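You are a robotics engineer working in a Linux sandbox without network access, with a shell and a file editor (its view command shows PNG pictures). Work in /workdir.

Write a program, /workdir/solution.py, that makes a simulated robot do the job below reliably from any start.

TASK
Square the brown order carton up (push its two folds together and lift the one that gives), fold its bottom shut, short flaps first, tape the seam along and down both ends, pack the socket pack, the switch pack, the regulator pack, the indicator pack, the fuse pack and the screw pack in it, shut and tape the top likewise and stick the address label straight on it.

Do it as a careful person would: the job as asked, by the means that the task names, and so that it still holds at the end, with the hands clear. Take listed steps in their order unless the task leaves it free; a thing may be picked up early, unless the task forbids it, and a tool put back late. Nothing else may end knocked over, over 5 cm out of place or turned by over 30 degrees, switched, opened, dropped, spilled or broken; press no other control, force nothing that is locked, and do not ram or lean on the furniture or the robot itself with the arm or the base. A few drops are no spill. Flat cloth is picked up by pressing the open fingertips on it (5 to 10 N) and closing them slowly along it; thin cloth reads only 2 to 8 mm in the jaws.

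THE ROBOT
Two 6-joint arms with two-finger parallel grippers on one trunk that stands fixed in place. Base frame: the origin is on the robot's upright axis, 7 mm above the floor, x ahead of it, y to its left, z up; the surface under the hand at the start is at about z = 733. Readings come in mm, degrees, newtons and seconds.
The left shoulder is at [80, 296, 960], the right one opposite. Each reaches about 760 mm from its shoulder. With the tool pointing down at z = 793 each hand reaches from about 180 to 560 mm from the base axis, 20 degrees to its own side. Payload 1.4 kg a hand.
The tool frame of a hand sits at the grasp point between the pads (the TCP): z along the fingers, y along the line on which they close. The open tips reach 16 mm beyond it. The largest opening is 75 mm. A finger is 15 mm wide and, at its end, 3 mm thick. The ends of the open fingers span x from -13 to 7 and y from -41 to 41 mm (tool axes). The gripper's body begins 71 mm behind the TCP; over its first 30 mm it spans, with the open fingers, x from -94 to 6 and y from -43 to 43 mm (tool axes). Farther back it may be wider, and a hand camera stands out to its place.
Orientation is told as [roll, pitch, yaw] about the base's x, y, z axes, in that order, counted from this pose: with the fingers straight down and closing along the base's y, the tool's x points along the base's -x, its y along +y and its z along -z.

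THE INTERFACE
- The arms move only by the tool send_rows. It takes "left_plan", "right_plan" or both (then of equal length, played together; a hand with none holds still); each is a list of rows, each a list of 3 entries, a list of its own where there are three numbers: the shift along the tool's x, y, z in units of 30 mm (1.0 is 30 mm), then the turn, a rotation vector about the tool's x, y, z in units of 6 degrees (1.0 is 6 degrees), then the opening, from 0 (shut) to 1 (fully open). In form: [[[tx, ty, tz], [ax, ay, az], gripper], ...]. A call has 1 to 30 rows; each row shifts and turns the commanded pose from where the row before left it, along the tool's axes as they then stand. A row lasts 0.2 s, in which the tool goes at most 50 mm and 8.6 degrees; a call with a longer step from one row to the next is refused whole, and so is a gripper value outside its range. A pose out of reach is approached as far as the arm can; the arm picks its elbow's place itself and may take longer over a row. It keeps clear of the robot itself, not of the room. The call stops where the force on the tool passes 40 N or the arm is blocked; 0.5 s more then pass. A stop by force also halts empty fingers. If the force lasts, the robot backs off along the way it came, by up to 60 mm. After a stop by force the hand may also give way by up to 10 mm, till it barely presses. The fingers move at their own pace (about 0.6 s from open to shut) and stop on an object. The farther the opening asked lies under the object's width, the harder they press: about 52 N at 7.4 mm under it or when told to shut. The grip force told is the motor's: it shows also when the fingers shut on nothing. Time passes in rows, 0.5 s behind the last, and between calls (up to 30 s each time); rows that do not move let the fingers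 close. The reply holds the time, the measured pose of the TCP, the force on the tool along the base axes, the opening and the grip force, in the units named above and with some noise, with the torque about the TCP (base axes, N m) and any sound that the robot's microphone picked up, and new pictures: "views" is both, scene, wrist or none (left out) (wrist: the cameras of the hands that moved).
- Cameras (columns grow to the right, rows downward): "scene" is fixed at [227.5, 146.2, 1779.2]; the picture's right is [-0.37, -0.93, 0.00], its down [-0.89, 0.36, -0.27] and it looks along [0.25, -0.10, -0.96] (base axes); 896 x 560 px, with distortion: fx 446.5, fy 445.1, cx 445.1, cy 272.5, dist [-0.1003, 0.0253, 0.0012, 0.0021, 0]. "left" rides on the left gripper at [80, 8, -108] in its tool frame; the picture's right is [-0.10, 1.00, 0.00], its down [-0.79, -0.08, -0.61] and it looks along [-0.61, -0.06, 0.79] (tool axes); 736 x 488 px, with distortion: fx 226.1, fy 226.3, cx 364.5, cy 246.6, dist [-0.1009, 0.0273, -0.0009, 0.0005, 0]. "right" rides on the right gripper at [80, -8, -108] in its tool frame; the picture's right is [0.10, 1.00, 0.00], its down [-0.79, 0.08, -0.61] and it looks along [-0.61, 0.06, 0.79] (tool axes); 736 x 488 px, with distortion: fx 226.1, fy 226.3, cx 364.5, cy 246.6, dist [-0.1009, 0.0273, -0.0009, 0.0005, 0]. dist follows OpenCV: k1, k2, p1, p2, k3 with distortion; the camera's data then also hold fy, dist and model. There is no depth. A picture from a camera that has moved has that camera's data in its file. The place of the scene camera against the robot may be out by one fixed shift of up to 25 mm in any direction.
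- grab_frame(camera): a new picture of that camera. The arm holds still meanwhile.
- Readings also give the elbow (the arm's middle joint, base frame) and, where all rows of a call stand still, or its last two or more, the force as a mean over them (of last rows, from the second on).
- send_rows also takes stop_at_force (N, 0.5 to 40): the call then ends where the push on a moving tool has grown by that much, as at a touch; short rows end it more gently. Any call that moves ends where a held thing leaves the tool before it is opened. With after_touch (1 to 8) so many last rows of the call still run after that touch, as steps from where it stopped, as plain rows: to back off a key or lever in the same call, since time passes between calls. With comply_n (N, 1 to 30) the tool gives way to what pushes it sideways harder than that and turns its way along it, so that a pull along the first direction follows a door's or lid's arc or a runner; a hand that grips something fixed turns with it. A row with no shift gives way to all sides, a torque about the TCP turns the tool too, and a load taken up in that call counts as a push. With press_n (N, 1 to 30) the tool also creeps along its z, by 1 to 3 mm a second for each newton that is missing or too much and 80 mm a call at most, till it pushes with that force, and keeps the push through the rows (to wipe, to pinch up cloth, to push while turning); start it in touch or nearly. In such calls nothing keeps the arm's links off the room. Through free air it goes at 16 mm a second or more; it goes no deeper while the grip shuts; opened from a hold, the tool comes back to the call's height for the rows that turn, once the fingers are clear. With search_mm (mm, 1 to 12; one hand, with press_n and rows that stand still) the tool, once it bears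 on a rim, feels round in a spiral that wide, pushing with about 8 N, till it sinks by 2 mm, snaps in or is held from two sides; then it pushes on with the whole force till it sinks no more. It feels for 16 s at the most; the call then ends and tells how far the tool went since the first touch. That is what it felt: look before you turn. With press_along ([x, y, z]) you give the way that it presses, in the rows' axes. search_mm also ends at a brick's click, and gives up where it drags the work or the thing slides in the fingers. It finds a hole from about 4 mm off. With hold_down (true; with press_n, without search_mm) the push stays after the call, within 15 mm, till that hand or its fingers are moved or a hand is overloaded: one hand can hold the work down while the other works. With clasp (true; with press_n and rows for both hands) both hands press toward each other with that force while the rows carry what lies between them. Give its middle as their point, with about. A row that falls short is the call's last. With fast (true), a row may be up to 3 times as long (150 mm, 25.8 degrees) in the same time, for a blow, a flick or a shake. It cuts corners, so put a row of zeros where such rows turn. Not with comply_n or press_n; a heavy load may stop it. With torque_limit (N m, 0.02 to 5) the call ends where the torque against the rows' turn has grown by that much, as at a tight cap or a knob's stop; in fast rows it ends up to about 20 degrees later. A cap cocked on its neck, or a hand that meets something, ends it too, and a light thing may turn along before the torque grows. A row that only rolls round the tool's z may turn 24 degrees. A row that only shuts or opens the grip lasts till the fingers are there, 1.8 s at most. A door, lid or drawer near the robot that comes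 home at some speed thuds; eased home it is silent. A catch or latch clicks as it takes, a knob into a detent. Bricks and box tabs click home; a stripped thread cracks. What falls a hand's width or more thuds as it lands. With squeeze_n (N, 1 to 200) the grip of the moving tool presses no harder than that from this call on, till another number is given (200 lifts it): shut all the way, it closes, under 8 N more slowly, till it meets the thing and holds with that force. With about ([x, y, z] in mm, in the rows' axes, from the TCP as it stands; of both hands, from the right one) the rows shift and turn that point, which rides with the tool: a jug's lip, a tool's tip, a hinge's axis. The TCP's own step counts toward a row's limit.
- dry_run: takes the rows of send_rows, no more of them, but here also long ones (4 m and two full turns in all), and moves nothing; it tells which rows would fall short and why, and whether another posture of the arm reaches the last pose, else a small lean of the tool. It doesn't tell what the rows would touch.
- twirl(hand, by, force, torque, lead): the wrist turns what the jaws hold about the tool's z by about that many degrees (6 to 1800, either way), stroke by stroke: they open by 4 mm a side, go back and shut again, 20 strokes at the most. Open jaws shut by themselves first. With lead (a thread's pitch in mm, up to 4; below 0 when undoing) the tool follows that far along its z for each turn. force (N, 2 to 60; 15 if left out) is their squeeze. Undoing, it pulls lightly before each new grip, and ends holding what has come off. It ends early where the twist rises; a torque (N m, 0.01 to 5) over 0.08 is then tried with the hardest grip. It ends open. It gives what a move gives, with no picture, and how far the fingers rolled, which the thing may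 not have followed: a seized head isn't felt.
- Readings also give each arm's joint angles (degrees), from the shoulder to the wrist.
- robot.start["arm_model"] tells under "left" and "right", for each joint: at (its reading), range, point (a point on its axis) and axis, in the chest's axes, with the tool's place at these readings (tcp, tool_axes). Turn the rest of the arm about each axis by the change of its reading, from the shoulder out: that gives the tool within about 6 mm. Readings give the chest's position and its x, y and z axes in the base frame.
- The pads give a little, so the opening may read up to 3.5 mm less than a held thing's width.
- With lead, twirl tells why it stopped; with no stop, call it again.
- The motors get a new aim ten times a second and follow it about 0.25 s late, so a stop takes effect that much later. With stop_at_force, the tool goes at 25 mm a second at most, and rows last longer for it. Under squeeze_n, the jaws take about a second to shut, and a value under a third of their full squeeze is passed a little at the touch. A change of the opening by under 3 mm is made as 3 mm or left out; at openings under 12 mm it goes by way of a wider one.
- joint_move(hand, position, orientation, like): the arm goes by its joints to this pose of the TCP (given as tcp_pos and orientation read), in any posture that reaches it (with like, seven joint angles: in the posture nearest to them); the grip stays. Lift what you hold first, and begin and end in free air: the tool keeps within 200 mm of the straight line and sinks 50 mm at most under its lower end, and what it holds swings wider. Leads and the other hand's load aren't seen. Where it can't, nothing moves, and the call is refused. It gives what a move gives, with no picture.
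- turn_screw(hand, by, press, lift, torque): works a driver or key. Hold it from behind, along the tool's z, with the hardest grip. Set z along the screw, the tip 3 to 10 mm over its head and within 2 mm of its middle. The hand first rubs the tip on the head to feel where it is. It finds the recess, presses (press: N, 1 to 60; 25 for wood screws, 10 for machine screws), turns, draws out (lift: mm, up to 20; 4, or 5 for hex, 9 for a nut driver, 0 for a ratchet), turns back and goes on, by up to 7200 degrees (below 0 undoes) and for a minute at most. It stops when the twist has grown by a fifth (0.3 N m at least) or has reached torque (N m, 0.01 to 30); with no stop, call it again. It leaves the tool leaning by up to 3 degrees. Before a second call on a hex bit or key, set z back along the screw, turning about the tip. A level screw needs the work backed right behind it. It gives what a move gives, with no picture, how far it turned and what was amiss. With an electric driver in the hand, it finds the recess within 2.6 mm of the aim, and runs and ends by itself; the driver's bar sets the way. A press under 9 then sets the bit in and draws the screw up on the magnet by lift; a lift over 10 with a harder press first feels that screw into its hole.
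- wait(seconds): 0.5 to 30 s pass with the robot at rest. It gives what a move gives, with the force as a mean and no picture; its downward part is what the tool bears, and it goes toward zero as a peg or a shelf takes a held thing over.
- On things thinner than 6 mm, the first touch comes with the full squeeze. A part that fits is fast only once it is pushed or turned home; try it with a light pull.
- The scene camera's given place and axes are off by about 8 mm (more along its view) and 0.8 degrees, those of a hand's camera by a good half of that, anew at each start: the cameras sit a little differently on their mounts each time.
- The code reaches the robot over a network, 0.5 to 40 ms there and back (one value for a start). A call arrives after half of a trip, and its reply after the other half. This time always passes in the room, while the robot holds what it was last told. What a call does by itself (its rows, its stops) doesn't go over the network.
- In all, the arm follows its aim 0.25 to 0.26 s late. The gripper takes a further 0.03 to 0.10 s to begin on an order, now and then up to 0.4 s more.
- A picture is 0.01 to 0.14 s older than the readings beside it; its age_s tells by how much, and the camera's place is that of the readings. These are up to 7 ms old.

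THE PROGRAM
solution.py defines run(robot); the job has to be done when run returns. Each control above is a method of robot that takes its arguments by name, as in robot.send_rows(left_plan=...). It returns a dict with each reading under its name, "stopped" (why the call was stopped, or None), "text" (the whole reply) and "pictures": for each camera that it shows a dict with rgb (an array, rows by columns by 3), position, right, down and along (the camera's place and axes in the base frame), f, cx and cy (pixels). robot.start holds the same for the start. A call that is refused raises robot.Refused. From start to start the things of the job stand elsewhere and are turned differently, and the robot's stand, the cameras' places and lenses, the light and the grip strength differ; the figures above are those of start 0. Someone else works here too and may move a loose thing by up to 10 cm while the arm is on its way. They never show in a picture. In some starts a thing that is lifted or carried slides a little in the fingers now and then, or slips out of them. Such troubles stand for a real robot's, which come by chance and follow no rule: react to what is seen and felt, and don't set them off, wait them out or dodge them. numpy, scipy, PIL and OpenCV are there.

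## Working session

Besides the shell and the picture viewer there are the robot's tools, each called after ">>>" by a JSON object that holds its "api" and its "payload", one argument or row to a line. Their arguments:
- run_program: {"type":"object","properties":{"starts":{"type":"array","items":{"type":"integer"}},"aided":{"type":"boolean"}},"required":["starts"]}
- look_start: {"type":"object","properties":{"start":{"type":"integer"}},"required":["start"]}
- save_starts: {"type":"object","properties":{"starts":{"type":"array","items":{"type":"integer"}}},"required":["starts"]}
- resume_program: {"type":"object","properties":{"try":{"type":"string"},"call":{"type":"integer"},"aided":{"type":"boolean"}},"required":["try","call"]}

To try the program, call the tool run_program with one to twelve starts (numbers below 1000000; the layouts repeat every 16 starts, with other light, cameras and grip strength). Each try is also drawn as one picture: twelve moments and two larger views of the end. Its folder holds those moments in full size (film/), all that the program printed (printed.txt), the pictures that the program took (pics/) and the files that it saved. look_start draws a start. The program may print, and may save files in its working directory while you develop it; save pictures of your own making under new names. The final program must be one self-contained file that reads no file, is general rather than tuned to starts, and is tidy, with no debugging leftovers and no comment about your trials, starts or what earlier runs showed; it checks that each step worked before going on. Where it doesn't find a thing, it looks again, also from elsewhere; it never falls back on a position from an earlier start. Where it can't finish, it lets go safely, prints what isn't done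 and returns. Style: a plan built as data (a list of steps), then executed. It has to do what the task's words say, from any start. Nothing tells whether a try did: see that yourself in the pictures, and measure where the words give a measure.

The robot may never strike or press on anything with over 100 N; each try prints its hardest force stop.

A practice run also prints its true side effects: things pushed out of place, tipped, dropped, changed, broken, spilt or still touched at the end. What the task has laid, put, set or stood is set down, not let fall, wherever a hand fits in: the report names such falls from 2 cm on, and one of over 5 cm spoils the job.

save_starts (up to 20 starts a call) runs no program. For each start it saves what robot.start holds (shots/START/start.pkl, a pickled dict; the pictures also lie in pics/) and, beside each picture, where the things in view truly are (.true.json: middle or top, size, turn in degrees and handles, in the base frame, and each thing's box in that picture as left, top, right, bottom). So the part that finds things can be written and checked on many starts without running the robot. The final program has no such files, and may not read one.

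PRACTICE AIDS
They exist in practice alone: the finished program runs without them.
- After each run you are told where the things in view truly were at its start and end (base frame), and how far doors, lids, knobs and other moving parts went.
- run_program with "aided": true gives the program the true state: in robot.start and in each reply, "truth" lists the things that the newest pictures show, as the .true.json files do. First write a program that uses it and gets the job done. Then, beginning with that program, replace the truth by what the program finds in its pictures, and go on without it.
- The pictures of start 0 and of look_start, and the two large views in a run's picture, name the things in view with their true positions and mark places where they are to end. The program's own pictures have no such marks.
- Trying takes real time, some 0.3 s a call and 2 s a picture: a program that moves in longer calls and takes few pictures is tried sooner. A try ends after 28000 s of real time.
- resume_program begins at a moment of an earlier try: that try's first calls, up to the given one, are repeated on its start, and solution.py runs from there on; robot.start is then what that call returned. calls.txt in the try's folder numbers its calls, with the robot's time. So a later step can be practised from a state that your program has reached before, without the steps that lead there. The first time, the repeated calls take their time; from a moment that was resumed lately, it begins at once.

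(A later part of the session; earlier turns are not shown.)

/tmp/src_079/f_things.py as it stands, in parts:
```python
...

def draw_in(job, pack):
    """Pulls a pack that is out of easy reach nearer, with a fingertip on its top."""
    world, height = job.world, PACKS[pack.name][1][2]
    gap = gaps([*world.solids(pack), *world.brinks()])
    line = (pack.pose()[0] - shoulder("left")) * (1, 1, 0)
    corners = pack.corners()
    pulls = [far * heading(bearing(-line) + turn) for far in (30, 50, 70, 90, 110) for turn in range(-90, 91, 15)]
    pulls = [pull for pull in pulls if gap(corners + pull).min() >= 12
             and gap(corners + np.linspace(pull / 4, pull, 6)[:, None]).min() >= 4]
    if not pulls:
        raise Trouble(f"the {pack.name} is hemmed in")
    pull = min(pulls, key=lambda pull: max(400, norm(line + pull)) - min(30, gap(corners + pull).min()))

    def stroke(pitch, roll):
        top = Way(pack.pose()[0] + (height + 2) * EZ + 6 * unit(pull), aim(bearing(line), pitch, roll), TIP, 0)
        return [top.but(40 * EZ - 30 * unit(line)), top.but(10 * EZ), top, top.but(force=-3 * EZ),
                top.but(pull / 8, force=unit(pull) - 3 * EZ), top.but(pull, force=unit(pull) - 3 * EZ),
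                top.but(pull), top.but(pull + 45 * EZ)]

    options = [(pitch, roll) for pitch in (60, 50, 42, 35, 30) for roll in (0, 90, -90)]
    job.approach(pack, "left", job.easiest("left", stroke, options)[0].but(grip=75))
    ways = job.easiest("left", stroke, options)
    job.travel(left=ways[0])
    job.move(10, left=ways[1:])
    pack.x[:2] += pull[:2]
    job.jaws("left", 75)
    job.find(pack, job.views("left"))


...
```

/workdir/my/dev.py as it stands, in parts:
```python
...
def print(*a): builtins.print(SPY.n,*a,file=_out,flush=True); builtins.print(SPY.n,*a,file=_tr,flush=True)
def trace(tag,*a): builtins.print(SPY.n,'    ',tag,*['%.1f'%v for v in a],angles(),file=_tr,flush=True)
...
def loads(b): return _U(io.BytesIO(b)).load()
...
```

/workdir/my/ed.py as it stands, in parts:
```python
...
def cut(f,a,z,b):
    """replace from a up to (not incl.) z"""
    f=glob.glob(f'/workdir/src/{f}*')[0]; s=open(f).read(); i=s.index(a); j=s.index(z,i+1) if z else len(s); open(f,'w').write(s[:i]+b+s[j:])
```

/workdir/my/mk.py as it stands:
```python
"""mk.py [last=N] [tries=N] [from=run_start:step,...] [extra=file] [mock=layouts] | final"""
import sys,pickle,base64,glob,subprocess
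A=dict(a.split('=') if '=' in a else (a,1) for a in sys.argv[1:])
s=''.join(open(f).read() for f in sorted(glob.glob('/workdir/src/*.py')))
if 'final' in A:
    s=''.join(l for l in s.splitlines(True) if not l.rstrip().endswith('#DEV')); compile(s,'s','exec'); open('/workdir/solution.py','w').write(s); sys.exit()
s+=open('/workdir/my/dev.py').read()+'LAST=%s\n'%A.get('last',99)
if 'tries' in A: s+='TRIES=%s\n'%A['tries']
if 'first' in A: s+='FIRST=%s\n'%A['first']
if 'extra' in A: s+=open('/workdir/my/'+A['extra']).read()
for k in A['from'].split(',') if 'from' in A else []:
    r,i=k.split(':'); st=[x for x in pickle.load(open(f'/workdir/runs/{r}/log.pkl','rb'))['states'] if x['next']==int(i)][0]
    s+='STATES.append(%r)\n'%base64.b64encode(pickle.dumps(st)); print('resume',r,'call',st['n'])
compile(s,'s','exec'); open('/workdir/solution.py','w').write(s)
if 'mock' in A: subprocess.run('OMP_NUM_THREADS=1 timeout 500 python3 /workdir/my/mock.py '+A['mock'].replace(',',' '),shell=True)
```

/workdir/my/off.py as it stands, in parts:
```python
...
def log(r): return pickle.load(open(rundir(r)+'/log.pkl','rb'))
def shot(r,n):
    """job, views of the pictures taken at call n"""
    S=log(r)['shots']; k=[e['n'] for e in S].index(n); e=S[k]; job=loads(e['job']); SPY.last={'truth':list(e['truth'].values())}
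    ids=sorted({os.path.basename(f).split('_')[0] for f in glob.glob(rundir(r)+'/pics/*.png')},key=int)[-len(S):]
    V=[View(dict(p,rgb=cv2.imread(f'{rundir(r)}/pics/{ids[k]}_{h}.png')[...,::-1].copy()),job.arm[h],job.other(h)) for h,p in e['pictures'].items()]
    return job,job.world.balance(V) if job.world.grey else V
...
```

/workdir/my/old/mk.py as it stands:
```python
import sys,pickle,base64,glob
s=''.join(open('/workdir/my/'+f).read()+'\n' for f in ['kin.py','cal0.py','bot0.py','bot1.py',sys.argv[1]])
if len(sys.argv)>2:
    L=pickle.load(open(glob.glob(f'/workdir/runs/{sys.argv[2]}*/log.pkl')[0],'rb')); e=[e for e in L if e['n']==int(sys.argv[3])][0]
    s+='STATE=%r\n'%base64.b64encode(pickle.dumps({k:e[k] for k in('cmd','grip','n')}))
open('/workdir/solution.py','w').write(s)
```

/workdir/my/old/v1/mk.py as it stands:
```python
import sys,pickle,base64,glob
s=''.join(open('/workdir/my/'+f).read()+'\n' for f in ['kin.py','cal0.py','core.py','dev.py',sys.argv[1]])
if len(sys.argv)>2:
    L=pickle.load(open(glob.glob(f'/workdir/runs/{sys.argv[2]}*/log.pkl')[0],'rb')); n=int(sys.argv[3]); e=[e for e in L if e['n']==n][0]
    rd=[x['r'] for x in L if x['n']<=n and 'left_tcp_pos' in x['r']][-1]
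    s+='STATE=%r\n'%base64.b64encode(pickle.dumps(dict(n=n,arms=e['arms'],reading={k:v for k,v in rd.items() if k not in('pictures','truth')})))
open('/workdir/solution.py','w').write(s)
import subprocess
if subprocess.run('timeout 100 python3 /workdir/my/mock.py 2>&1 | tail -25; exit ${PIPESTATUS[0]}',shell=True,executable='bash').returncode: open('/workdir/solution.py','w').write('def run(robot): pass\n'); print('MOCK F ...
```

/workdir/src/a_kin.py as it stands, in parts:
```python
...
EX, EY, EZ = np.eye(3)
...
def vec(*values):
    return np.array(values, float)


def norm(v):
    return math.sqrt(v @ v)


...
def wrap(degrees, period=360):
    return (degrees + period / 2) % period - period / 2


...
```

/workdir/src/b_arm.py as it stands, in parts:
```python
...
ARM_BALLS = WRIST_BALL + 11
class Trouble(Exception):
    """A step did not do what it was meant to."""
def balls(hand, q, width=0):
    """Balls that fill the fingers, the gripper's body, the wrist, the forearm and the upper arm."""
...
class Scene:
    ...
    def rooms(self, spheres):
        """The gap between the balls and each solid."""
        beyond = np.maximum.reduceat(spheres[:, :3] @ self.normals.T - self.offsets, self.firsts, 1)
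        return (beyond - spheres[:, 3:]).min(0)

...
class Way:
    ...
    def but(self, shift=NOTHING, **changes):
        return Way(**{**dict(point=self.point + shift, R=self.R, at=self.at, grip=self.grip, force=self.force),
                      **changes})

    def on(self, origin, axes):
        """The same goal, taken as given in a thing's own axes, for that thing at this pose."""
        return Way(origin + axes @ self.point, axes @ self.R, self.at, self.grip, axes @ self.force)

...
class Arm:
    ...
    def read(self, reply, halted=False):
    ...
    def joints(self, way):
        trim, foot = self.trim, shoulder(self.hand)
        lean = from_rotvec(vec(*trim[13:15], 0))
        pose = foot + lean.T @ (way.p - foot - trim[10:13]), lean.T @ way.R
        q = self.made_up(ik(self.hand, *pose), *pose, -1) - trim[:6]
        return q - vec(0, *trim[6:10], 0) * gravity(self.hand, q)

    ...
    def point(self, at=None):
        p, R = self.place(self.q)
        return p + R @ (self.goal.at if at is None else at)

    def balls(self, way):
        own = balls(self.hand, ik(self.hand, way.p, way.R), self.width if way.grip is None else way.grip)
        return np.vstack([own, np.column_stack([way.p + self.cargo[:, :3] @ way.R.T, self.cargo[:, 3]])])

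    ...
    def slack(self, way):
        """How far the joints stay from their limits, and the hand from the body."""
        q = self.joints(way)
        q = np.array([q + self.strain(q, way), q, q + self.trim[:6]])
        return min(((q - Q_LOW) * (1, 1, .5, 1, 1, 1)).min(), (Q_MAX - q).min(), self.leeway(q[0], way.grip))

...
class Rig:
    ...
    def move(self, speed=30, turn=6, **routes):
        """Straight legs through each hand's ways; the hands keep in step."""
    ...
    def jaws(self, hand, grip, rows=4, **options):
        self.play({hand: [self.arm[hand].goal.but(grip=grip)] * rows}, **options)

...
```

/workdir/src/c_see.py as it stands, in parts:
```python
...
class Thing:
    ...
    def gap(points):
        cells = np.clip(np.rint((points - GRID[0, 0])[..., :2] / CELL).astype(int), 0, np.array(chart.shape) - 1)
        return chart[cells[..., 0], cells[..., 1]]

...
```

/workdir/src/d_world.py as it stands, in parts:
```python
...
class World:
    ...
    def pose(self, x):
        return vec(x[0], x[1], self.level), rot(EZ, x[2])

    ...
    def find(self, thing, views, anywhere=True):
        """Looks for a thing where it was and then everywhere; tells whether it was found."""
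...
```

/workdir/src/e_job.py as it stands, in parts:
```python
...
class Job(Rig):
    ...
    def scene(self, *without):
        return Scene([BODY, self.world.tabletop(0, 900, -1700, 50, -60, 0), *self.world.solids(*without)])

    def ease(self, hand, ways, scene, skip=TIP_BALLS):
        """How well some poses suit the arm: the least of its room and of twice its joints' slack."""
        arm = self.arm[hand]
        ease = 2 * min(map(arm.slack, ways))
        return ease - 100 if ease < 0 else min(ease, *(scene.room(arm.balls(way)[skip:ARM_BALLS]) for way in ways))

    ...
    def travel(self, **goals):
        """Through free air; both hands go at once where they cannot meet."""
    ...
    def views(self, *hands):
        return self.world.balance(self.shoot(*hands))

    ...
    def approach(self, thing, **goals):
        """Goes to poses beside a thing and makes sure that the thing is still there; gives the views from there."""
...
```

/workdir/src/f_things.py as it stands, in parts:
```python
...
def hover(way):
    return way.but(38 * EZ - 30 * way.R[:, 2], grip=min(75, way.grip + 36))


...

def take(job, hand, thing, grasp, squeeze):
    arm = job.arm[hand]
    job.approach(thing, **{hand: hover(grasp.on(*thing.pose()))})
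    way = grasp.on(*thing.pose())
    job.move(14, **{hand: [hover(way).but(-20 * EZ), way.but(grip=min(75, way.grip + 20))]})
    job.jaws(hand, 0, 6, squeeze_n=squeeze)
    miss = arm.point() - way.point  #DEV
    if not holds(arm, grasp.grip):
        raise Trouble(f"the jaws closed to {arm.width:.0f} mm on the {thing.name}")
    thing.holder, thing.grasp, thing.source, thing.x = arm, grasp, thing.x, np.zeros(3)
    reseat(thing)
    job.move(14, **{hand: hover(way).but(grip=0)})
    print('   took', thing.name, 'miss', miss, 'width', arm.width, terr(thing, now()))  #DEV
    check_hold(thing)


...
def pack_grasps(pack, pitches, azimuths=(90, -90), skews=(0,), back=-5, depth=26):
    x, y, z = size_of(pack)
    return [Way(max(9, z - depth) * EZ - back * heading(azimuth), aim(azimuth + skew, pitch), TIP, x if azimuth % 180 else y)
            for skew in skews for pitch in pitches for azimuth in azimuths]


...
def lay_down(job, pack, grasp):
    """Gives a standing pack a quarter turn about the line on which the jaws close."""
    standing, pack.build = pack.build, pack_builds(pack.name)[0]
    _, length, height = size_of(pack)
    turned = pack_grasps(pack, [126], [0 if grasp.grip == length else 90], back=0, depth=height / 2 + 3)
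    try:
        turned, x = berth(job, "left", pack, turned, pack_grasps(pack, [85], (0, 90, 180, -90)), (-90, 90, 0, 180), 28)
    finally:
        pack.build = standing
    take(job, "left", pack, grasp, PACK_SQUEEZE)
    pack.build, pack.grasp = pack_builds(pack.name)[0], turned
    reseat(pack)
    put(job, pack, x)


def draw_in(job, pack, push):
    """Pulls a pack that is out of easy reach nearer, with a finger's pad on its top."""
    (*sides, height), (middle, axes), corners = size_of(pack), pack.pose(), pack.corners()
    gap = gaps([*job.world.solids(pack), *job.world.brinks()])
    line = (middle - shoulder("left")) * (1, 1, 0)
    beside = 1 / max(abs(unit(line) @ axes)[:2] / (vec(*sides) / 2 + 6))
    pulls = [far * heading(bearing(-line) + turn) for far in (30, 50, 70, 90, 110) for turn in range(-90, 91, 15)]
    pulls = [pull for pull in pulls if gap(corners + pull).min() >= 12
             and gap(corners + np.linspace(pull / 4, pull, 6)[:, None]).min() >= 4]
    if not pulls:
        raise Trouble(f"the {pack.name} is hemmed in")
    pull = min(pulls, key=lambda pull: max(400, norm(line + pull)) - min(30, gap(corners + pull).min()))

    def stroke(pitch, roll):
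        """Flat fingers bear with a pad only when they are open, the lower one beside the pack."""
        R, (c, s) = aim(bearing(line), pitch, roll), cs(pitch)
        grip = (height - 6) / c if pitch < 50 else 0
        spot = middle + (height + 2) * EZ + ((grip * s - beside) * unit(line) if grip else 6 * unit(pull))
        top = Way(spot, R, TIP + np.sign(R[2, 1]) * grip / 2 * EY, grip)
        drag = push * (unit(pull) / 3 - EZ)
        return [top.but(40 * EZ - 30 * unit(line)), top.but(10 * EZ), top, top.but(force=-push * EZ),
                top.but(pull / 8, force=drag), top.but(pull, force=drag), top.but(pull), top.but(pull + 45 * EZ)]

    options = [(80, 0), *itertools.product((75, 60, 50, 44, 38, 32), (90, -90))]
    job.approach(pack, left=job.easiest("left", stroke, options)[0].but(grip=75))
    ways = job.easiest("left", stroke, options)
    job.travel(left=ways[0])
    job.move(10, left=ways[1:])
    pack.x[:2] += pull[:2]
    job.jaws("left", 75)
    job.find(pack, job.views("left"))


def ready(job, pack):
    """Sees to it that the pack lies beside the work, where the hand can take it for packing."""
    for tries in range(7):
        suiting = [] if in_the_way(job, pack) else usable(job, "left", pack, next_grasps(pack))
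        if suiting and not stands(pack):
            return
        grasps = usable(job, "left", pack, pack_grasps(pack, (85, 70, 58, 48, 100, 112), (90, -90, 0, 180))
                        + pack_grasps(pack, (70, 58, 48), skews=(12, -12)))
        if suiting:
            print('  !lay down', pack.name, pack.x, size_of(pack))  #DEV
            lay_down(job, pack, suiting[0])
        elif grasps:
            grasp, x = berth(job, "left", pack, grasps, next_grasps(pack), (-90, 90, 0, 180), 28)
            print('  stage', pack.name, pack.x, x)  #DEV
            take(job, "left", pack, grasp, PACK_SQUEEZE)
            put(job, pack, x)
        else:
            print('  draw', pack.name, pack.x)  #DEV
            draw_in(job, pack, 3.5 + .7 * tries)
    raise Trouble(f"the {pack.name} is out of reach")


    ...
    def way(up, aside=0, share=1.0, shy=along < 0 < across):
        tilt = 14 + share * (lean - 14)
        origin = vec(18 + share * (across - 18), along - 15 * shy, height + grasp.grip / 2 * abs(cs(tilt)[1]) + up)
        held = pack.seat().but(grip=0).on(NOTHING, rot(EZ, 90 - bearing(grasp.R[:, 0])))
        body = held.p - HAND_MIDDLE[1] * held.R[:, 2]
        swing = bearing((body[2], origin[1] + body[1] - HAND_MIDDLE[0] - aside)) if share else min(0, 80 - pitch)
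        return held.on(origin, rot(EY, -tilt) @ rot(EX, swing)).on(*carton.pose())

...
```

```bash
cd /workdir && cat my/ed.py; python3 - <<'E'
import sys; sys.path.insert(0,'my')
f='src/f_things.py'; s=open(f).read()
def sub(a,b):
    global s
    assert s.count(a)==1,(s.count(a),a); s=s.replace(a,b)
sub('''way.but(grip=min(75, way.grip + 20))]})
    job.jaws(hand, 0, 6''','''way.but(grip=min(75, way.grip + 20))]})
    trace('reach', *(arm.point() - way.point))  #DEV
    if arm.point()[2] - way.point[2] > 8:
        raise Trouble(f"a finger came down on the {thing.name}")
    job.jaws(hand, 0, 6''')
sub('''    """Gives a standing pack a quarter turn about the line on which the jaws close."""''',
    '''    """Turns a standing pack about the line on which the jaws close, so far that the table lays it flat."""''')
sub("pack_grasps(pack, [126], [0","pack_grasps(pack, (126, 112, 98), [0")
sub('''def draw_in(job, pack, push):
    """Pulls a pack that is out of easy reach nearer, with a finger's pad on its top."""''',
'''def tug(job, pack, push, pitches):
    """Pulls a pack nearer with a finger's pad on its top; tells whether it came along."""''')
sub('''    options = [(80, 0), *itertools.product((75, 60, 50, 44, 38, 32), (90, -90))]
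''','''    options = [(pitch, roll) for pitch in pitches for roll in ((90, -90) if pitch < 80 else (0,))]
''')
sub('''    job.find(pack, job.views("left"))


def ready''','''    job.find(pack, job.views("left"))
    return norm(pack.pose()[0] - middle) > 15


def draw_in(job, pack):
    if not any(tug(job, pack, *manner) for manner in ((3.5, (80, 75, 60, 50, 38, 32)), (5, (38, 32, 60)), (6, (32, 38, 75)))):
        raise Trouble(f"the {pack.name} does not come along")


def ready''')
sub("draw_in(job, pack, 3.5 + .7 * tries)","draw_in(job, pack)")
sub("for tries in range(7):","for _ in range(7):")
open(f,'w').write(s)
E
grep -h " took " runs/09*/trace.txt runs/08[5-7]*/trace.txt | sed 's/.*took \([a-z]*\).*miss \[[^ ]* [^ ]* \([^]]*\)\].*/\1 \2/' | sort | uniq -c | awk '$3>=4||$3<=-4' | tr '\n' ';'; python3 my/mk.py last=4 tries=3 from=093_start126:4,093_start113:4
```

```text
import glob
def sub(f,a,b,n=1):
    f=glob.glob(f'/workdir/src/{f}*')[0] if len(f)==1 else f
    s=open(f).read(); assert a in s,(f,a); open(f,'w').write(s.replace(a,b) if n==0 else s.replace(a,b,n))
def cut(f,a,z,b):
    """replace from a up to (not incl.) z"""
    f=glob.glob(f'/workdir/src/{f}*')[0]; s=open(f).read(); i=s.index(a); j=s.index(z,i+1) if z else len(s); open(f,'w').write(s[:i]+b+s[j:])
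      1 fuse -6;      7 fuse 4;      1 fuse 5;      3 indicator 4;      4 indicator 5;      2 indicator 6;      3 regulator -4;      3 regulator -5;      3 regulator -6;      5 regulator 4;      1 regulator 5;      1 regulator 6;      1 screw -14;     16 screw -4;      1 screw -5;      3 screw -6;      1 screw -7;      1 screw 13;      1 screw 15;      1 screw 30;      7 screw 4;      4 screw 5;      1 screw 6;      5 socket -4;      1 socket -5;      1 socket -6;      4 socket 4;      1 socket 6;      3 switch -4;      1 switch -5;      3 tape 4;      3 tape 5;      1 tape 7;      1 tape 8;resume 093_start126 call 102
resume 093_start113 call 68
```

```bash
cd /workdir && grep " took " runs/09*/trace.txt runs/08[5-7]*/trace.txt | grep -E "miss \[[^ ]* [^ ]* -?([7-9]|[1-9][0-9])\]" | cut -c1-150; sed -i 's/way.point\[2\] > 8:/way.point[2] > 10:/' src/f_things.py;  python3 my/mk.py last=4 tries=3 from=093_start126:4,093_start113:4
```

```text
runs/085_start52/trace.txt:82    took screw pack miss [6 3 13] width 39.8 held err [-1 -3 5]
runs/085_start53/trace.txt:373    took screw pack miss [-3 2 -14] width 39.6 held err [18 -1 10]
runs/085_start58/trace.txt:34    took tape gun miss [3 -0 8] width 21.9 held err [-1 -3 10]
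runs/085_start58/trace.txt:83    took screw pack miss [1 7 15] width 39.3 held err [1 5 -1]
runs/086_start68/trace.txt:78    took screw pack miss [16 9 30] width 39.6 held err [2 7 8]
runs/087_start78/trace.txt:611    took tape gun miss [-3 -5 7] width 21.8 held err [9 3 8]
runs/087_start80/trace.txt:437    took screw pack miss [-1 1 -7] width 39.5 held err [-0 -1 -7]
resume 093_start126 call 102
resume 093_start113 call 68
```

>>> {"api": "resume_program", "payload": {
  "try": "093_start126",
  "call": 102,
  "aided": true
}}

```text
start 126: the program ran to its end; ended at 387 s after 70 calls; force stops 0; side effects: none; picture: runs/094_start126/film.png
truly, at the start (base frame, mm): brown order carton middle [449.0, 106.0, 746.0], turned -86.0 degrees; socket pack middle [414.0, 280.0, 766.0], turned -98.0 degrees; brown order carton inside top [402.0, 102.0, 822.0], turned -86.0 degrees; switch pack middle [490.0, 369.0, 766.0], turned -117.0 degrees; regulator pack middle [629.0, 290.0, 765.0], turned -155.0 degrees; indicator pack middle [432.0, 571.0, 758.0], turned -173.0 degrees; fuse pack middle [601.0, 383.0, 760.0], turned -119.0 degrees; screw pack middle [749.0, 438.0, 759.0], turned 49.0 degrees; address label middle [509.0, -388.0, 819.0], turned -107.0 degrees; brown order carton back bottom flap middle [369.0, -50.0, 755.0], turned to 0.0 degrees (shut 90.0, open 0.0); brown order carton front bottom flap middle [358.0, 99.0, 746.0], turned to 0.0 degrees (shut 90.0, open 0.0); brown order carton left bottom flap middle [359.0, 134.0, 752.0], turned to 0.0 degrees (shut 90.0, open 0.0); brown order carton back wall middle [460.0, -44.0, 755.0], turned to 178.0 degrees (shut 90.0, open 0.0); brown order carton left wall middle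 [447.0, 141.0, 752.0], turned to 2.0 degrees (shut 90.0, open 0.0); brown order carton left top flap middle [534.0, 147.0, 752.0], turned to 0.0 degrees (shut 90.0, open 0.0); brown order carton back top flap middle [551.0, -37.0, 755.0], turned to 0.0 degrees (shut 90.0, open 0.0)
truly, at the end (base frame, mm): brown order carton middle [437.0, 88.0, 746.0], turned -90.0 degrees; socket pack middle [385.0, 420.0, 766.0], turned 21.0 degrees; brown order carton inside top [390.0, 88.0, 822.0], turned -90.0 degrees; switch pack middle [463.0, 427.0, 766.0], turned -162.0 degrees; regulator pack middle [565.0, 297.0, 765.0], turned 179.0 degrees; indicator pack middle [432.0, 571.0, 758.0], turned -173.0 degrees; fuse pack middle [517.0, 511.0, 760.0], turned 112.0 degrees; screw pack middle [553.0, 402.0, 759.0], turned 12.0 degrees; address label middle [509.0, -388.0, 819.0], turned -107.0 degrees; brown order carton left top flap middle [525.0, 123.0, 752.0], turned to 0.0 degrees (shut 90.0, open 0.0); brown order carton left wall middle [437.0, 123.0, 752.0], turned to 2.0 degrees (shut 90.0, open 0.0); brown order carton front top flap middle [529.0, 88.0, 746.0], turned to 0.0 degrees (shut 90.0, open 0.0); brown order carton back bottom flap middle [346.0, -62.0, 755.0], turned to 0.0 degrees (shut 90.0, open 0.0); brown order carton left bottom flap middle [350.0, 123.0, 752.0], turned to 0.0 degrees (shut 90.0, open 0.0); brown order carton back wall middle [438.0, -62.0, 755.0], turned to 178.0 degrees (shut 90.0, open 0.0); brown order carton front bottom flap middle [346.0, 88.0, 746.0], turned to 0.0 degrees (shut 90.0, open 0.0)
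truly, parts that move: brown order carton back bottom flap turns from 90 (shut) to 0 (open) degrees: 0 at the start, 0 to 0 on the way, 0 at the end; brown order carton front bottom flap turns from 90 (shut) to 0 (open) degrees: 0 at the start, 0 to 0 on the way, 0 at the end; brown order carton left bottom flap turns from 90 (shut) to 0 (open) degrees: 0 at the start, 0 to 0 on the way, 0 at the end; brown order carton back wall turns from 90 (shut) to 0 (open) degrees: 178 at the start, 178 to 178 on the way, 178 at the end; brown order carton left wall turns from 90 (shut) to 0 (open) degrees: 2 at the start, 2 to 2 on the way, 2 at the end; brown order carton left top flap turns from 90 (shut) to 0 (open) degrees: 0 at the start, 0 to 0 on the way, 0 at the end; brown order carton back top flap turns from 90 (shut) to 0 (open) degrees: 0 at the start, 0 to 0 on the way, 0 at the end; brown order carton front top flap turns from 90 (shut) to 0 (open) degrees: 0 at the start, 0 to 0 on the way, 0 at the end
```

>>> {"api": "resume_program", "payload": {
  "try": "093_start113",
  "call": 68,
  "aided": true
}}

```text
start 113: the program ran to its end; ended at 284 s after 52 calls; force stops 0; side effects: none; picture: runs/095_start113/film.png
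truly, at the start (base frame, mm): brown order carton middle [482.0, 87.0, 745.0], turned -107.0 degrees; socket pack middle [334.0, 183.0, 765.0], turned -130.0 degrees; brown order carton inside top [437.0, 101.0, 822.0], turned -107.0 degrees; switch pack middle [494.0, 296.0, 765.0], turned -165.0 degrees; regulator pack middle [672.0, 69.0, 764.0], turned 118.0 degrees; indicator pack middle [610.0, 266.0, 757.0], turned -176.0 degrees; fuse pack middle [698.0, 334.0, 759.0], turned 173.0 degrees; screw pack middle [688.0, -26.0, 758.0], turned -125.0 degrees; address label middle [605.0, -518.0, 818.0], turned -98.0 degrees; brown order carton back bottom flap middle [350.0, -29.0, 754.0], turned to 0.0 degrees (shut 90.0, open 0.0); brown order carton right bottom flap middle [344.0, -64.0, 747.0], turned to -0.0 degrees (shut 90.0, open 0.0); brown order carton back wall middle [438.0, -56.0, 754.0], turned to 178.0 degrees (shut 90.0, open 0.0); brown order carton front bottom flap middle [394.0, 114.0, 745.0], turned to 0.0 degrees (shut 90.0, open 0.0); brown order carton left bottom flap middle [408.0, 146.0, 751.0], turned to 0.0 degrees (shut 90.0, open 0.0); brown order carton back top flap middle [525.0, -83.0, 754.0], turned to 0.0 degrees (shut 90.0, open 0.0); brown order carton left wall middle [492.0, 121.0, 751.0], turned to 2.0 degrees (shut 90.0, open 0.0)
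truly, at the end (base frame, mm): brown order carton middle [439.0, 82.0, 745.0], turned -91.0 degrees; socket pack middle [515.0, 499.0, 765.0], turned 113.0 degrees; brown order carton inside top [392.0, 83.0, 822.0], turned -91.0 degrees; switch pack middle [446.0, 446.0, 765.0], turned -159.0 degrees; regulator pack middle [344.0, 482.0, 764.0], turned -154.0 degrees; indicator pack middle [582.0, 298.0, 757.0], turned -83.0 degrees; fuse pack middle [414.0, 534.0, 759.0], turned 123.0 degrees; screw pack middle [353.0, 394.0, 758.0], turned -72.0 degrees; address label middle [605.0, -518.0, 818.0], turned -98.0 degrees; brown order carton left bottom flap middle [352.0, 119.0, 751.0], turned to 0.0 degrees (shut 90.0, open 0.0); brown order carton left wall middle [439.0, 117.0, 751.0], turned to 2.0 degrees (shut 90.0, open 0.0); brown order carton front bottom flap middle [347.0, 84.0, 745.0], turned to 0.0 degrees (shut 90.0, open 0.0); brown order carton back bottom flap middle [344.0, -66.0, 754.0], turned to 0.0 degrees (shut 90.0, open 0.0); brown order carton left top flap middle [527.0, 115.0, 751.0], turned to 0.0 degrees (shut 90.0, open 0.0); brown order carton back wall middle [436.0, -68.0, 754.0], turned to 178.0 degrees (shut 90.0, open 0.0); brown order carton front top flap middle [530.0, 80.0, 745.0], turned to 0.0 degrees (shut 90.0, open 0.0)
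truly, parts that move: brown order carton back bottom flap turns from 90 (shut) to 0 (open) degrees: 0 at the start, 0 to 0 on the way, 0 at the end; brown order carton right bottom flap turns from 90 (shut) to 0 (open) degrees: -0 at the start, -0 to -0 on the way, -0 at the end; brown order carton back wall turns from 90 (shut) to 0 (open) degrees: 178 at the start, 178 to 178 on the way, 178 at the end; brown order carton front bottom flap turns from 90 (shut) to 0 (open) degrees: 0 at the start, 0 to 0 on the way, 0 at the end; brown order carton left bottom flap turns from 90 (shut) to 0 (open) degrees: 0 at the start, 0 to 0 on the way, 0 at the end; brown order carton back top flap turns from 90 (shut) to 0 (open) degrees: 0 at the start, 0 to 0 on the way, 0 at the end; brown order carton left wall turns from 90 (shut) to 0 (open) degrees: 2 at the start, 2 to 2 on the way, 2 at the end; brown order carton left top flap turns from 90 (shut) to 0 (open) degrees: 0 at the start, 0 to 0 on the way, 0 at the end
```

```bash
cd /workdir && head -24 runs/094_start126/trace.txt | cut -c1-150; grep -v "see\|reach" runs/095_start113/trace.txt | cut -c1-150 | tail -16; for r in 085_start52:82 085_start58:83 086_start68:78 085_start53:373; do grep -B3 -A2 "^${r#*:}    took" runs/${r%:*}/trace.txt | cut -c1-130; done
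```

```text
102 resumed 0.0 [array([-0, 0, 0]), array([0, -0, 0])]
102 == 4 bring the packs within reach t245 real 0
102   !lay down socket pack [531 485 21] (44, 50, 62)
104    see socket [533 486 21] d [2 1 -0] 0.67 err [1 3 -90] STANDS (44, 50, 62)
105      reach -0.2 0.2 -0.6 lw2
107    took socket pack miss [1 1 1] width 49.0 held err [4 2 -8]
109    down [2 1 12] held err [-0 3 -0]
112   stage socket pack [526 507 24] [389 426 21]
114    see socket [525 512 24] d [-1 5 1] 0.72 err [2 -0 0] 
115      reach 0.3 1.3 1.5 lw2
117    took socket pack miss [3 4 2] width 60.9 held err [4 1 3]
119    down [1 -1 0] held err [5 2 0]
122   stage fuse pack [603 385 61] [524 507 -66]
124    see fuse [604 384 61] d [1 -1 1] 0.66 err [2 -0 0] 
125      reach 0.1 -0.2 0.4 lw2
127    took fuse pack miss [1 -0 0] width 59.2 held err [-2 -1 1]
130    down [1 0 0] held err [-1 1 -1]
133   stage regulator pack [630 291 24] [568 300 0]
135    see regulator [632 291 24] d [3 -0 0] 0.71 err [2 -0 -1] 
136      reach 1.1 -1.7 2.1 lw2
138    took regulator pack miss [4 -2 2] width 59.2 held err [4 -1 2]
140    down [2 0 1] held err [4 2 1]
143   draw screw pack [750 440 50]
143   !ease left -2
68 resumed 0.0 [array([0, -0, -0]), array([-0, -0, -0])]
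68   stage indicator pack [609 269 5] [580 300 90]
73    took indicator pack miss [-2 -0 -2] width 48.1 held err [2 4 -1]
75    down [4 1 3] held err [0 2 -3]
78   stage fuse pack [697 337 -7] [416 531 -57]
83    took fuse pack miss [0 1 3] width 58.9 held err [3 1 4]
85    down [-0 1 2] held err [4 -0 2]
88   draw regulator pack [671 71 -63]
94   stage regulator pack [631 166 -62] [345 485 33]
99    took regulator pack miss [2 2 3] width 51.3 held err [3 2 2]
101    down [-1 2 0] held err [3 3 0]
104   draw screw pack [687 -24 55]
110   stage screw pack [629 64 55] [361 398 108]
115    took screw pack miss [5 -1 2] width 39.7 held err [1 -10 2]
117    down [0 1 -1] held err [-0 -10 -1]
120 == end t284 real 97
73   stage screw pack [612 568 -25] [568 300 0]
75    see screw [618 575 -25] d [6 8 0] 0.25 err [6 8 0] 
77    see screw [615 568 -25] d [3 1 -0] 0.68 err [2 0 -0] 
82    took screw pack miss [6 3 13] width 39.8 held err [-1 -3 5]
84    down [0 -2 0] held err [2 -7 -3]
87 == 5 square the carton up t213 real 395
80   !limit left [-7 90 12 42 67 -29] [715 332 747]
81   !limit left [-7 90 12 42 67 -29] [715 332 747]
82   !limit left [-8 83 21 38 66 -30] [712 334 759]
83    took screw pack miss [1 7 15] width 39.3 held err [1 5 -1]
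85    down [-4 0 -4] held err [0 4 -5]
88   stage regulator pack [708 265 80] [568 300 180]
70    down [2 1 9] held err [4 2 6]
73   stage screw pack [611 566 -25] [568 300 0]
75    see screw [615 573 -24] d [4 6 1] 0.49 err [2 5 1] 
78    took screw pack miss [16 9 30] width 39.6 held err [2 7 8]
81    down [0 0 -3] held err [3 -2 -5]
84 == 5 square the carton up t211 real 404
367 == 20 pack the screw pack t881 real 1095
370    see screw [586 303 -0] d [6 4 0] 0.37 err [6 2 1] 
372   !limit left [-6 72 18 86 90 86] [586 307 834]
373    took screw pack miss [-3 2 -14] width 39.6 held err [18 -1 10]
373   !limit left [-6 57 21 81 90 86] [610 309 971]
374   >> ["left hand out of reach, approached as far as the arm can: row 4 (row 4: the arm can't take that pose from this posture;
```

```bash
cd /workdir && python3 - <<'E'
import sys; sys.path.insert(0,'my')
from ed import *
cut('f','def take(job','    job.jaws(hand, 0, 6','''def straddle(job, hand, thing, grasp):
    """Brings the open jaws down on either side of the thing."""
    job.approach(thing, **{hand: hover(grasp.on(*thing.pose()))})
    way = grasp.on(*thing.pose())
    job.move(14, **{hand: [hover(way).but(-20 * EZ), way.but(grip=min(75, way.grip + 20))]})
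    trace('reach', *(job.arm[hand].point() - way.point))  #DEV
    return way


def take(job, hand, thing, grasp, squeeze):
    """Takes a thing up; if a finger comes down on something, the hand first rises and looks again."""
    arm, way = job.arm[hand], straddle(job, hand, thing, grasp)
    if arm.point()[2] - way.point[2] > 8:
        print('  !landed', arm.point() - way.point)  #DEV
        job.move(14, **{hand: hover(way)})
        way = straddle(job, hand, thing, grasp)
''')
E
cd my; cat > /tmp/v.py <<'E'
import sys; sys.path.insert(0,'/workdir/my')
from off import *
import off
S=log('094_start126')['shots']; n=[e['n'] for e in S if e['n']>143][0]
job,V=shot('094_start126',n); W=job.world; p=W.packs[-1]; A=job.left
class Stop(Exception): pass
def easiest(hand,make,options,*w,**k):
    sc=job.scene()
    for o in options:
        ws=make(*o); R=np.array([sc.rooms(A.balls(w)[4:ARM_BALLS]) for w in ws]); i=np.argmin([A.slack(w) for w in ws])
        print(o,'%.0f'%job.ease(hand,ws,sc),'slack %.0f'%A.slack(ws[i]),i,A.joints(ws[i]),'room %.0f'%R.min(),np.unravel_index(R.argmin(),R.shape))
    raise Stop
job.easiest=easiest
print(A.trim[:6],'pitch %.0f'%math.degrees(math.asin(-A.goal.R[2,2])))
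try: tug(job,p,3.5,(50,38,32,26))
except Stop: pass
E
python3 /tmp/v.py
```

```text
[1 1 -0 1 3 1] pitch 38
(50, 90) -101 slack -1 1 [-8 84 21 34 90 -88] room 19 (np.int64(1), np.int64(0))
(50, -90) -101 slack -1 1 [-17 84 21 34 85 85] room 19 (np.int64(1), np.int64(0))
(38, 90) -12 slack 23 2 [-8 68 69 -10 91 -89] room -12 (np.int64(5), np.int64(15))
(38, -90) -2 slack 23 2 [-17 68 68 -10 84 85] room -2 (np.int64(5), np.int64(17))
(32, 90) -19 slack 26 2 [-8 68 75 -22 91 -89] room -19 (np.int64(5), np.int64(15))
(32, -90) -8 slack 26 2 [-17 68 75 -22 83 86] room -8 (np.int64(5), np.int64(17))
(26, 90) -20 slack 29 2 [-7 69 80 -34 92 -89] room -20 (np.int64(5), np.int64(15))
(26, -90) -10 slack 29 2 [-17 69 80 -34 83 86] room -10 (np.int64(5), np.int64(17))
```

```bash
cd /workdir && python3 - <<'E'
import sys; sys.path.insert(0,'my')
from ed import *
sub('f','''    pull = min(pulls, key=lambda pull: max(400, norm(line + pull)) - min(30, gap(corners + pull).min()))

    def stroke(pitch, roll):''','''    pulls.sort(key=lambda pull: max(400, norm(line + pull)) - min(30, gap(corners + pull).min()))

    def stroke(pull, pitch, roll):''')
cut('f','    options = [(pitch, roll) for pitch in pitches','    job.jaws("left", 75)','''    ways = job.easiest("left", stroke, [(pull, pitch, roll) for pull in pulls[:15] for pitch in pitches
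                                        for roll in ((90, -90) if pitch < 80 else (0,))], enough=12)
    job.approach(pack, left=ways[0].but(grip=75))
    ways = [way.but(pack.pose()[0] - middle) for way in ways]
    job.travel(left=ways[0])
    job.move(10, left=ways[1:])
    pack.x[:2] += (ways[-1].point - ways[2].point)[:2]
''')
E
python3 my/mk.py last=4 tries=2 mock=1,8,11,13,14 2>&1 | grep -v "stage\|took\|down\|slot" | cut -c1-150 | tail -30; cat my/mock.py | head -70
```

```text
--- layout 1
1   park [522 -398 228]
1   high r 129
4   draw regulator pack [668 73 -62]
4   draw screw pack [683 -22 55]
end == end t233 real 3
--- layout 8
1   park [580 -300 288]
4   draw indicator pack [715 206 36]
end == end t162 real 1
--- layout 11
1   park [400 -282 291]
1   high r 128
4   draw regulator pack [669 586 17]
4   draw screw pack [713 487 -84]
end == end t173 real 2
--- layout 13
1   park [362 -332 282]
1   high r 129
4   draw fuse pack [706 102 -73]
end == end t140 real 1
--- layout 14
1   park [381 -368 252]
1   high r 129
4   draw screw pack [743 440 49]
end == end t207 real 2
"""Flow mock: beliefs are true, arms follow their goals."""
import sys,os,pickle,resource,time
src=open('/workdir/solution.py').read()
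for L in [int(a) for a in sys.argv[1:]]:
    os.makedirs(f'/tmp/mock{L}',exist_ok=True); os.chdir(f'/tmp/mock{L}')
    exec(compile(src,'/workdir/solution.py','exec')); STATES=[]; TRIES=1; VERBOSE=os.environ.get('V')
    def to_rpy(R): M=R@DOWN; return [bearing((M[2,2],M[2,1])),-math.degrees(math.asin(np.clip(M[2,0],-1,1))),bearing(M[:,0])]
    class Mock:
        class Refused(Exception): pass
        def __init__(s): s.start=pickle.load(open(f'/workdir/shots/{L}/start.pkl','rb')); s.r=dict(s.start,stopped=None,text='',pictures={}); s.r.pop('truth',0); s.start=dict(s.r)
        def send_rows(s,**k):
            for h,a in SPY.job.arm.items():
                for t,r,g in k.get(h+'_plan',[]):
                    assert np.linalg.norm(t)*30<=50 and np.linalg.norm(r)*6<=8.6; s.r[h+'_grip_width']=g*75
                if h+'_plan' in k:
                    q=a.q_goal+(ik(h,*a.sent)-a.q_goal)*FLEX/(1+FLEX); p,R=fk(h,q)
                    if h=='right' and norm(a.goal.force)>14: p=p+10*unit(a.goal.force)
                    s.r[h+'_tcp_pos'],s.r[h+'_orientation']=p.tolist(),to_rpy(R); n=len(k[h+'_plan'])
            return s.wait(.2*n+.5)
        def wait(s,seconds): s.r['time']+=seconds; SPY.job.heard='rip,'*18+'snap'; return dict(s.r)
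        def joint_move(s,**k): return s.wait(1)
    def _survey(W,views):
        W.level,X,tr,W.board.x,W.corner=pickle.load(open(f'/tmp/cal{L}.pkl','rb'))
        for t,x in zip(W.things,X): t.x=x
        for a,x in zip(W.arms.values(),tr): a.trim=x
    World.survey=_survey; World.find=lambda *a,**k:True; World.balance=lambda s,v:v; holds=lambda *a:True; refine=lambda *a,**k:1; note=lambda *a:0; cover=lambda *a,**k:0; lies_inside=lambda *a:True; _offs=itertools.cycle((20,-20,0)); off_middle=lambda j,p,v:next(_offs) if SLOTS[p.name][2]>40 else 0; label_pose=lambda *a:NOTHING
    Job.shoot=lambda s,*h:(s.pictures(h),list(h))[1]
    if os.path.exists('/workdir/my/mockx.py'): exec(open('/workdir/my/mockx.py').read())
    def _play(job,paths,old=Rig.play,**k):
        if SPY.step:
            W=job.world; S={'body':Scene([BODY]),'wall':Scene(W.solids()[:1]),'table':Scene([W.tabletop(0,900,-1700,0,-60,0)]),**{t.name:Scene([s for _,s in t.parts()]) for t in W.things+[W.board] if not t.holder and not(t is W.carton and make_plan()[SPY.step][1] in(fold_flaps,square_up,bring_carton,roll_over))}}; worst={}
            for i in range(max(map(len,paths.values()))):
                B={h:a.balls(paths[h][min(i,len(paths[h])-1)] if h in paths else a.goal) for h,a in job.arm.items()}
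                v={'hands':apart(*B.values())-10}
                for h in paths:
                    w=paths[h][min(i,len(paths[h])-1)]; q=job.arm[h].joints(w); v[h[0]+'-guard']=job.arm[h].leeway(q+job.arm[h].strain(q,w),w.grip)
                    for n,sc in S.items():
                        if sc.room(B[h][4:ARM_BALLS])<2: j=min(range(4,ARM_BALLS),key=lambda j:sc.room(B[h][j:j+1])); v[f'{h[0]}{j}-{n}']=sc.room(B[h][j:j+1])
                for n,x in v.items(): worst[n]=min(worst.get(n,99),x)
            bad={n:round(x) for n,x in worst.items() if x<2 and n not in('r6-tape gun','r7-tape gun','l4-carton')}
            seen=job.__dict__.setdefault('bad',{}); bad={n:x for n,x in bad.items() if x<seen.get((SPY.step,n),9)-2}; seen.update({(SPY.step,n):x for n,x in bad.items()})
            if bad: print('  !near',*['%s %d'%k for k in sorted(bad.items(),key=lambda k:k[1])[:3]])
        return old(job,paths,**k)
    Rig.play=_play
    try: run(Mock())
    finally:
        step=''; builtins.print('--- layout',L); shown=0
        for l in open('out.txt'):
            l=l.rstrip().split(' ',1)[1]
            if l.startswith('=='): step=l.split()[1]
            if (os.environ.get('V') or not l.startswith(('== ','   ','  stage')) or step=='end') and shown<int(os.environ.get('N',30)): builtins.print(step,l[:170]); shown+=1
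```

```bash
cd /workdir && ls my; cat runs/0[89]*/out.txt runs/091*/printed.txt 2>/dev/null | grep -E "^([0-9]+ )?[a-z].*: " | sed -E 's/^[0-9]+ //; s/stopped in row [0-9]+//; s/(socket|switch|regulator|indicator|fuse|screw) pack/P/g; s/[0-9]+ mm/N/' | cut -c1-90 | sort | uniq -c | sort -rn | head -50
```

```text
a1.py
a2.py
all16.png
board.png
cal0.py
cam.py
dev.py
dn.sh
dr.py
e1.py
e2.py
ed.py
in1.py
in2.py
kin.py
last.sh
lay.py
m.png
m10.pkl
m2.pkl
m2.png
m5.pkl
ma.sh
mk.py
mo.sh
mock.py
mockx.py
mont.py
o10.txt
o2.txt
o5.txt
off.py
old
ortho16.png
pc1.py
pc2.py
pc3.py
pk.py
rl.py
s1.py
s10.py
s11.py
s12.py
s2.py
s3.py
s4.py
s5.py
s6.py
s7.py
s8.py
s9.py
sum.sh
sv1.py
sv2.py
sv3.py
sv4.py
sv5.py
sv6.py
t1.py
t2.py
t4.py
t5.py
t6.py
t7.py
t8.py
t9.py
tp.py
v1.py
v2.py
x1.py
x2.py
x3.py
x4.py
x5.py
x6.py
x7.py
     27 pack the P:  (left hand): the held thing left the tool; the commanded pose is now the meas
     16 pack the P: the P is not in the carton
     16 fold the long top flaps: a finger slid off its flap
     12 move the packs aside: the P lies elsewhere now
     12 fold the short top flaps: a finger slid off its flap
      9 bring the packs within reach: the P lies elsewhere now
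      9 bring the packs within reach: the P is out of reach
      8 pack the P: a pose was out of reach
      7 pack the P: the jaws closed to N on the P
      6 pack the P: the left hand is held up
      6 move the tape gun aside:  (right hand): the held thing left the tool; the commanded pose i
      6 fold the long top flaps: a flap does not give
      6 fold the long bottom flaps: the carton is nowhere to be seen
      6 bring the packs within reach: there is no free place for the P
      5 tape the bottom seam:  (right hand): the held thing left the tool; the commanded pose is n
      5 gather: the jaws closed to N on the P
      4 tape the top seam: the roller left the seam
      4 press the label down: the label does not lie straight on the carton
      4 pack the P: the P lies elsewhere now
      4 move the packs aside:  (left hand): the held thing left the tool; the commanded pose is no
      4 fold the short top flaps: a flap does not give
      3 tape the top seam: a pose was out of reach
      3 tape the bottom seam:  (right hand): the arm was blocked; the commanded pose is now the me
      3 lay the address label on: the label feeder is nowhere to be seen
      3 fold the long top flaps: the left hand is held up
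      3 bring the packs within reach: a pose was out of reach
      2 tape the top seam:  (right hand): the held thing left the tool; the commanded pose is now 
      2 tape the bottom seam: the roller left the seam
      2 tape the bottom seam: a pose was out of reach
      2 put the tape gun back:  (right hand): the held thing left the tool; the commanded pose is 
      2 pack the P: the carton lies elsewhere now
      2 pack the P: the P is hemmed in
      2 move the tape gun aside: the tape gun is nowhere to be seen
      2 letting go: the left hand is held up
      2 fold the long bottom flaps: a flap does not give
      2 bring the packs within reach: the jaws closed to N on the P
      2 bring the packs within reach:  (left hand): the held thing left the tool; the commanded po
      1 turn the carton for the bottom seam: the left hand is held up
      1 turn the carton for the bottom seam: the carton is nowhere to be seen
      1 tape the bottom seam: the tape has not stuck all the way
      1 square the carton up: a finger slid off the carton's fold
      1 put the tape gun back: the tape gun is not back in its place
      1 put the tape gun back: the tape gun does not come down
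      1 put the tape gun back: the robot refused a move: it found no way there; nothing moved
      1 put the tape gun back:  (right hand): the force on the tool passed its limit at 42 N (the 
      1 pack the P: the P has slid in the jaws
      1 pack the P:  (left hand): the force on the tool passed its limit at 50 N (the readings are
      1 pack the P:  (left hand): the force on the tool passed its limit at 49 N (the readings are
      1 move the tape gun aside:  (right hand): the arm was blocked; the commanded pose is now the
      1 move the packs aside: there is no free place for the P
```

```bash
cd /workdir/my && cat mockx.py; cat > /tmp/v.py <<'E'
import sys; sys.path.insert(0,'/workdir/my')
from off import *
P={}; 
for d in sorted(glob.glob('/workdir/runs/0[89]*/log.pkl')):
    r=d.split('/')[-2]
    try:
        L=log(r); st=L['states'][0]
        if st['next']!=1: continue
        W=loads(st['job']).world; P[r.split('start')[1]]=(W.level,[a.trim for a in W.arms.values()])
    except Exception as e: continue
    last={}
    tr=open(d[:-7]+'trace.txt').read()
    for e in L['shots']:
        for n,t in e['truth'].items():
            if n in ('red tape gun','label feeder','brown order carton') or n.endswith('pack'):
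                c=vec(*t['centre'])
                if n in last and 15<norm(c-last[n][0])<110 and abs(c[2]-last[n][0][2])<1 and ('%s lies elsewhere'%n.split()[-1] in tr or 'closed to' in tr) and (n!='brown order carton'):
                    m=[l for l in tr.split('\n') if ('elsewhere' in l or 'closed to' in l) and n.split()[-2] in l and last[n][2]<=int(l.split()[0])<=e['n']+6]
                    if m: print(r,n[:6],last[n][0][:2],'->',c[:2],'d %.0f'%norm(c-last[n][0]),'turn %.0f'%wrap(t['yaw']-last[n][1]),m[0][:22],m[0][-12:])
                last[n]=(c,t['yaw'],e['n'])
pickle.dump(list(P.values()),open('/workdir/my/trims.pkl','wb')); T=np.array([t for l,ts in P.values() for t in ts]); np.set_printoptions(precision=1,formatter=None); print(len(P),T.std(0),abs(T).max(0))
E
python3 /tmp/v.py
```

```text
def _play0(job,paths,old=Rig.play,**k):
    for h,p in paths.items():
        a=job.arm[h]
        if a.load[0]>.5 and sys._getframe(3).f_code.co_name=='carry':
            z=max((a.balls(w)[ARM_BALLS:,2]-a.cargo[:,3]).max() for w in p)-job.world.level
            if z>115 and SPY.step not in (11,25): print('  high',h[0],round(z))
    return old(job,paths,**k)
Rig.play=_play0
080_start21 regula [351 725] -> [296 748] d 60 turn -1 337 pack the regulator gulator pack
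080_start24 screw  [532 324] -> [560 394] d 75 turn 0 44 move the packs asid lsewhere now
080_start27 socket [505 566] -> [556 525] d 65 turn -1 56 bring the packs wit lsewhere now
080_start30 socket [414 280] -> [505 292] d 92 turn 2 44 move the packs asid lsewhere now
080_start31 fuse p [529 336] -> [602 268] d 100 turn -2 44 move the packs asid lsewhere now
080_start32 switch [332 279] -> [278 310] d 62 turn 2 46 move the packs asid lsewhere now
082_start47 fuse p [529 336] -> [609 275] d 101 turn 1 44 move the packs asid lsewhere now
083_start34 fuse p [452 341] -> [543 365] d 94 turn 2 44 move the packs asid lsewhere now
083_start43 socket [550 431] -> [523 377] d 60 turn 0 302 pack the socket pa  socket pack
084_start13 fuse p [709 97] -> [643 133] d 75 turn -1 66 bring the packs wit lsewhere now
085_start50 socket [487 476] -> [461 410] d 71 turn 0 61 bring the packs wit  socket pack
085_start52 socket [446 609] -> [381 652] d 78 turn 1 274 pack the socket pa  socket pack
085_start56 socket [450 486] -> [382 492] d 68 turn 1 278 pack the socket pa  socket pack
085_start57 regula [598 79] -> [581 23] d 59 turn 0 75 move the packs asid lsewhere now
085_start59 regula [670 584] -> [658 535] d 50 turn -1 67 bring the packs wit lsewhere now
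086_start66 socket [410 649] -> [381 695] d 54 turn 3 280 pack the socket pa  socket pack
086_start71 indica [225 329] -> [204 397] d 71 turn -4 72 bring the packs wit lsewhere now
086_start72 fuse p [604 243] -> [672 281] d 78 turn -2 83 bring the packs wit lsewhere now
093_start119 socket [158 512] -> [158 605] d 93 turn -3 267 pack the socket pa lsewhere now
093_start120 screw  [532 324] -> [549 404] d 82 turn 0 44 move the packs asid lsewhere now
093_start125 socket [413 646] -> [467 627] d 57 turn -1 265 pack the socket pa  socket pack
093_start127 indica [479 477] -> [421 557] d 99 turn 4 310 pack the indicator lsewhere now
73 [0.5 0.4 0.4 2.8 1.4 2.7 0.  0.  0.1 0.1 1.7 1.6 2.3 0.1 0.3 4.  2.5 4.6 0.3 0.3 0. ] [ 1.9  1.3  0.9  7.3  3.   8.9  0.1  0.1  0.4  1.1  6.6  3.7  4.8  0.3  1.9  9.9  8.1 12.3  0.9  0.9  0.1]
```

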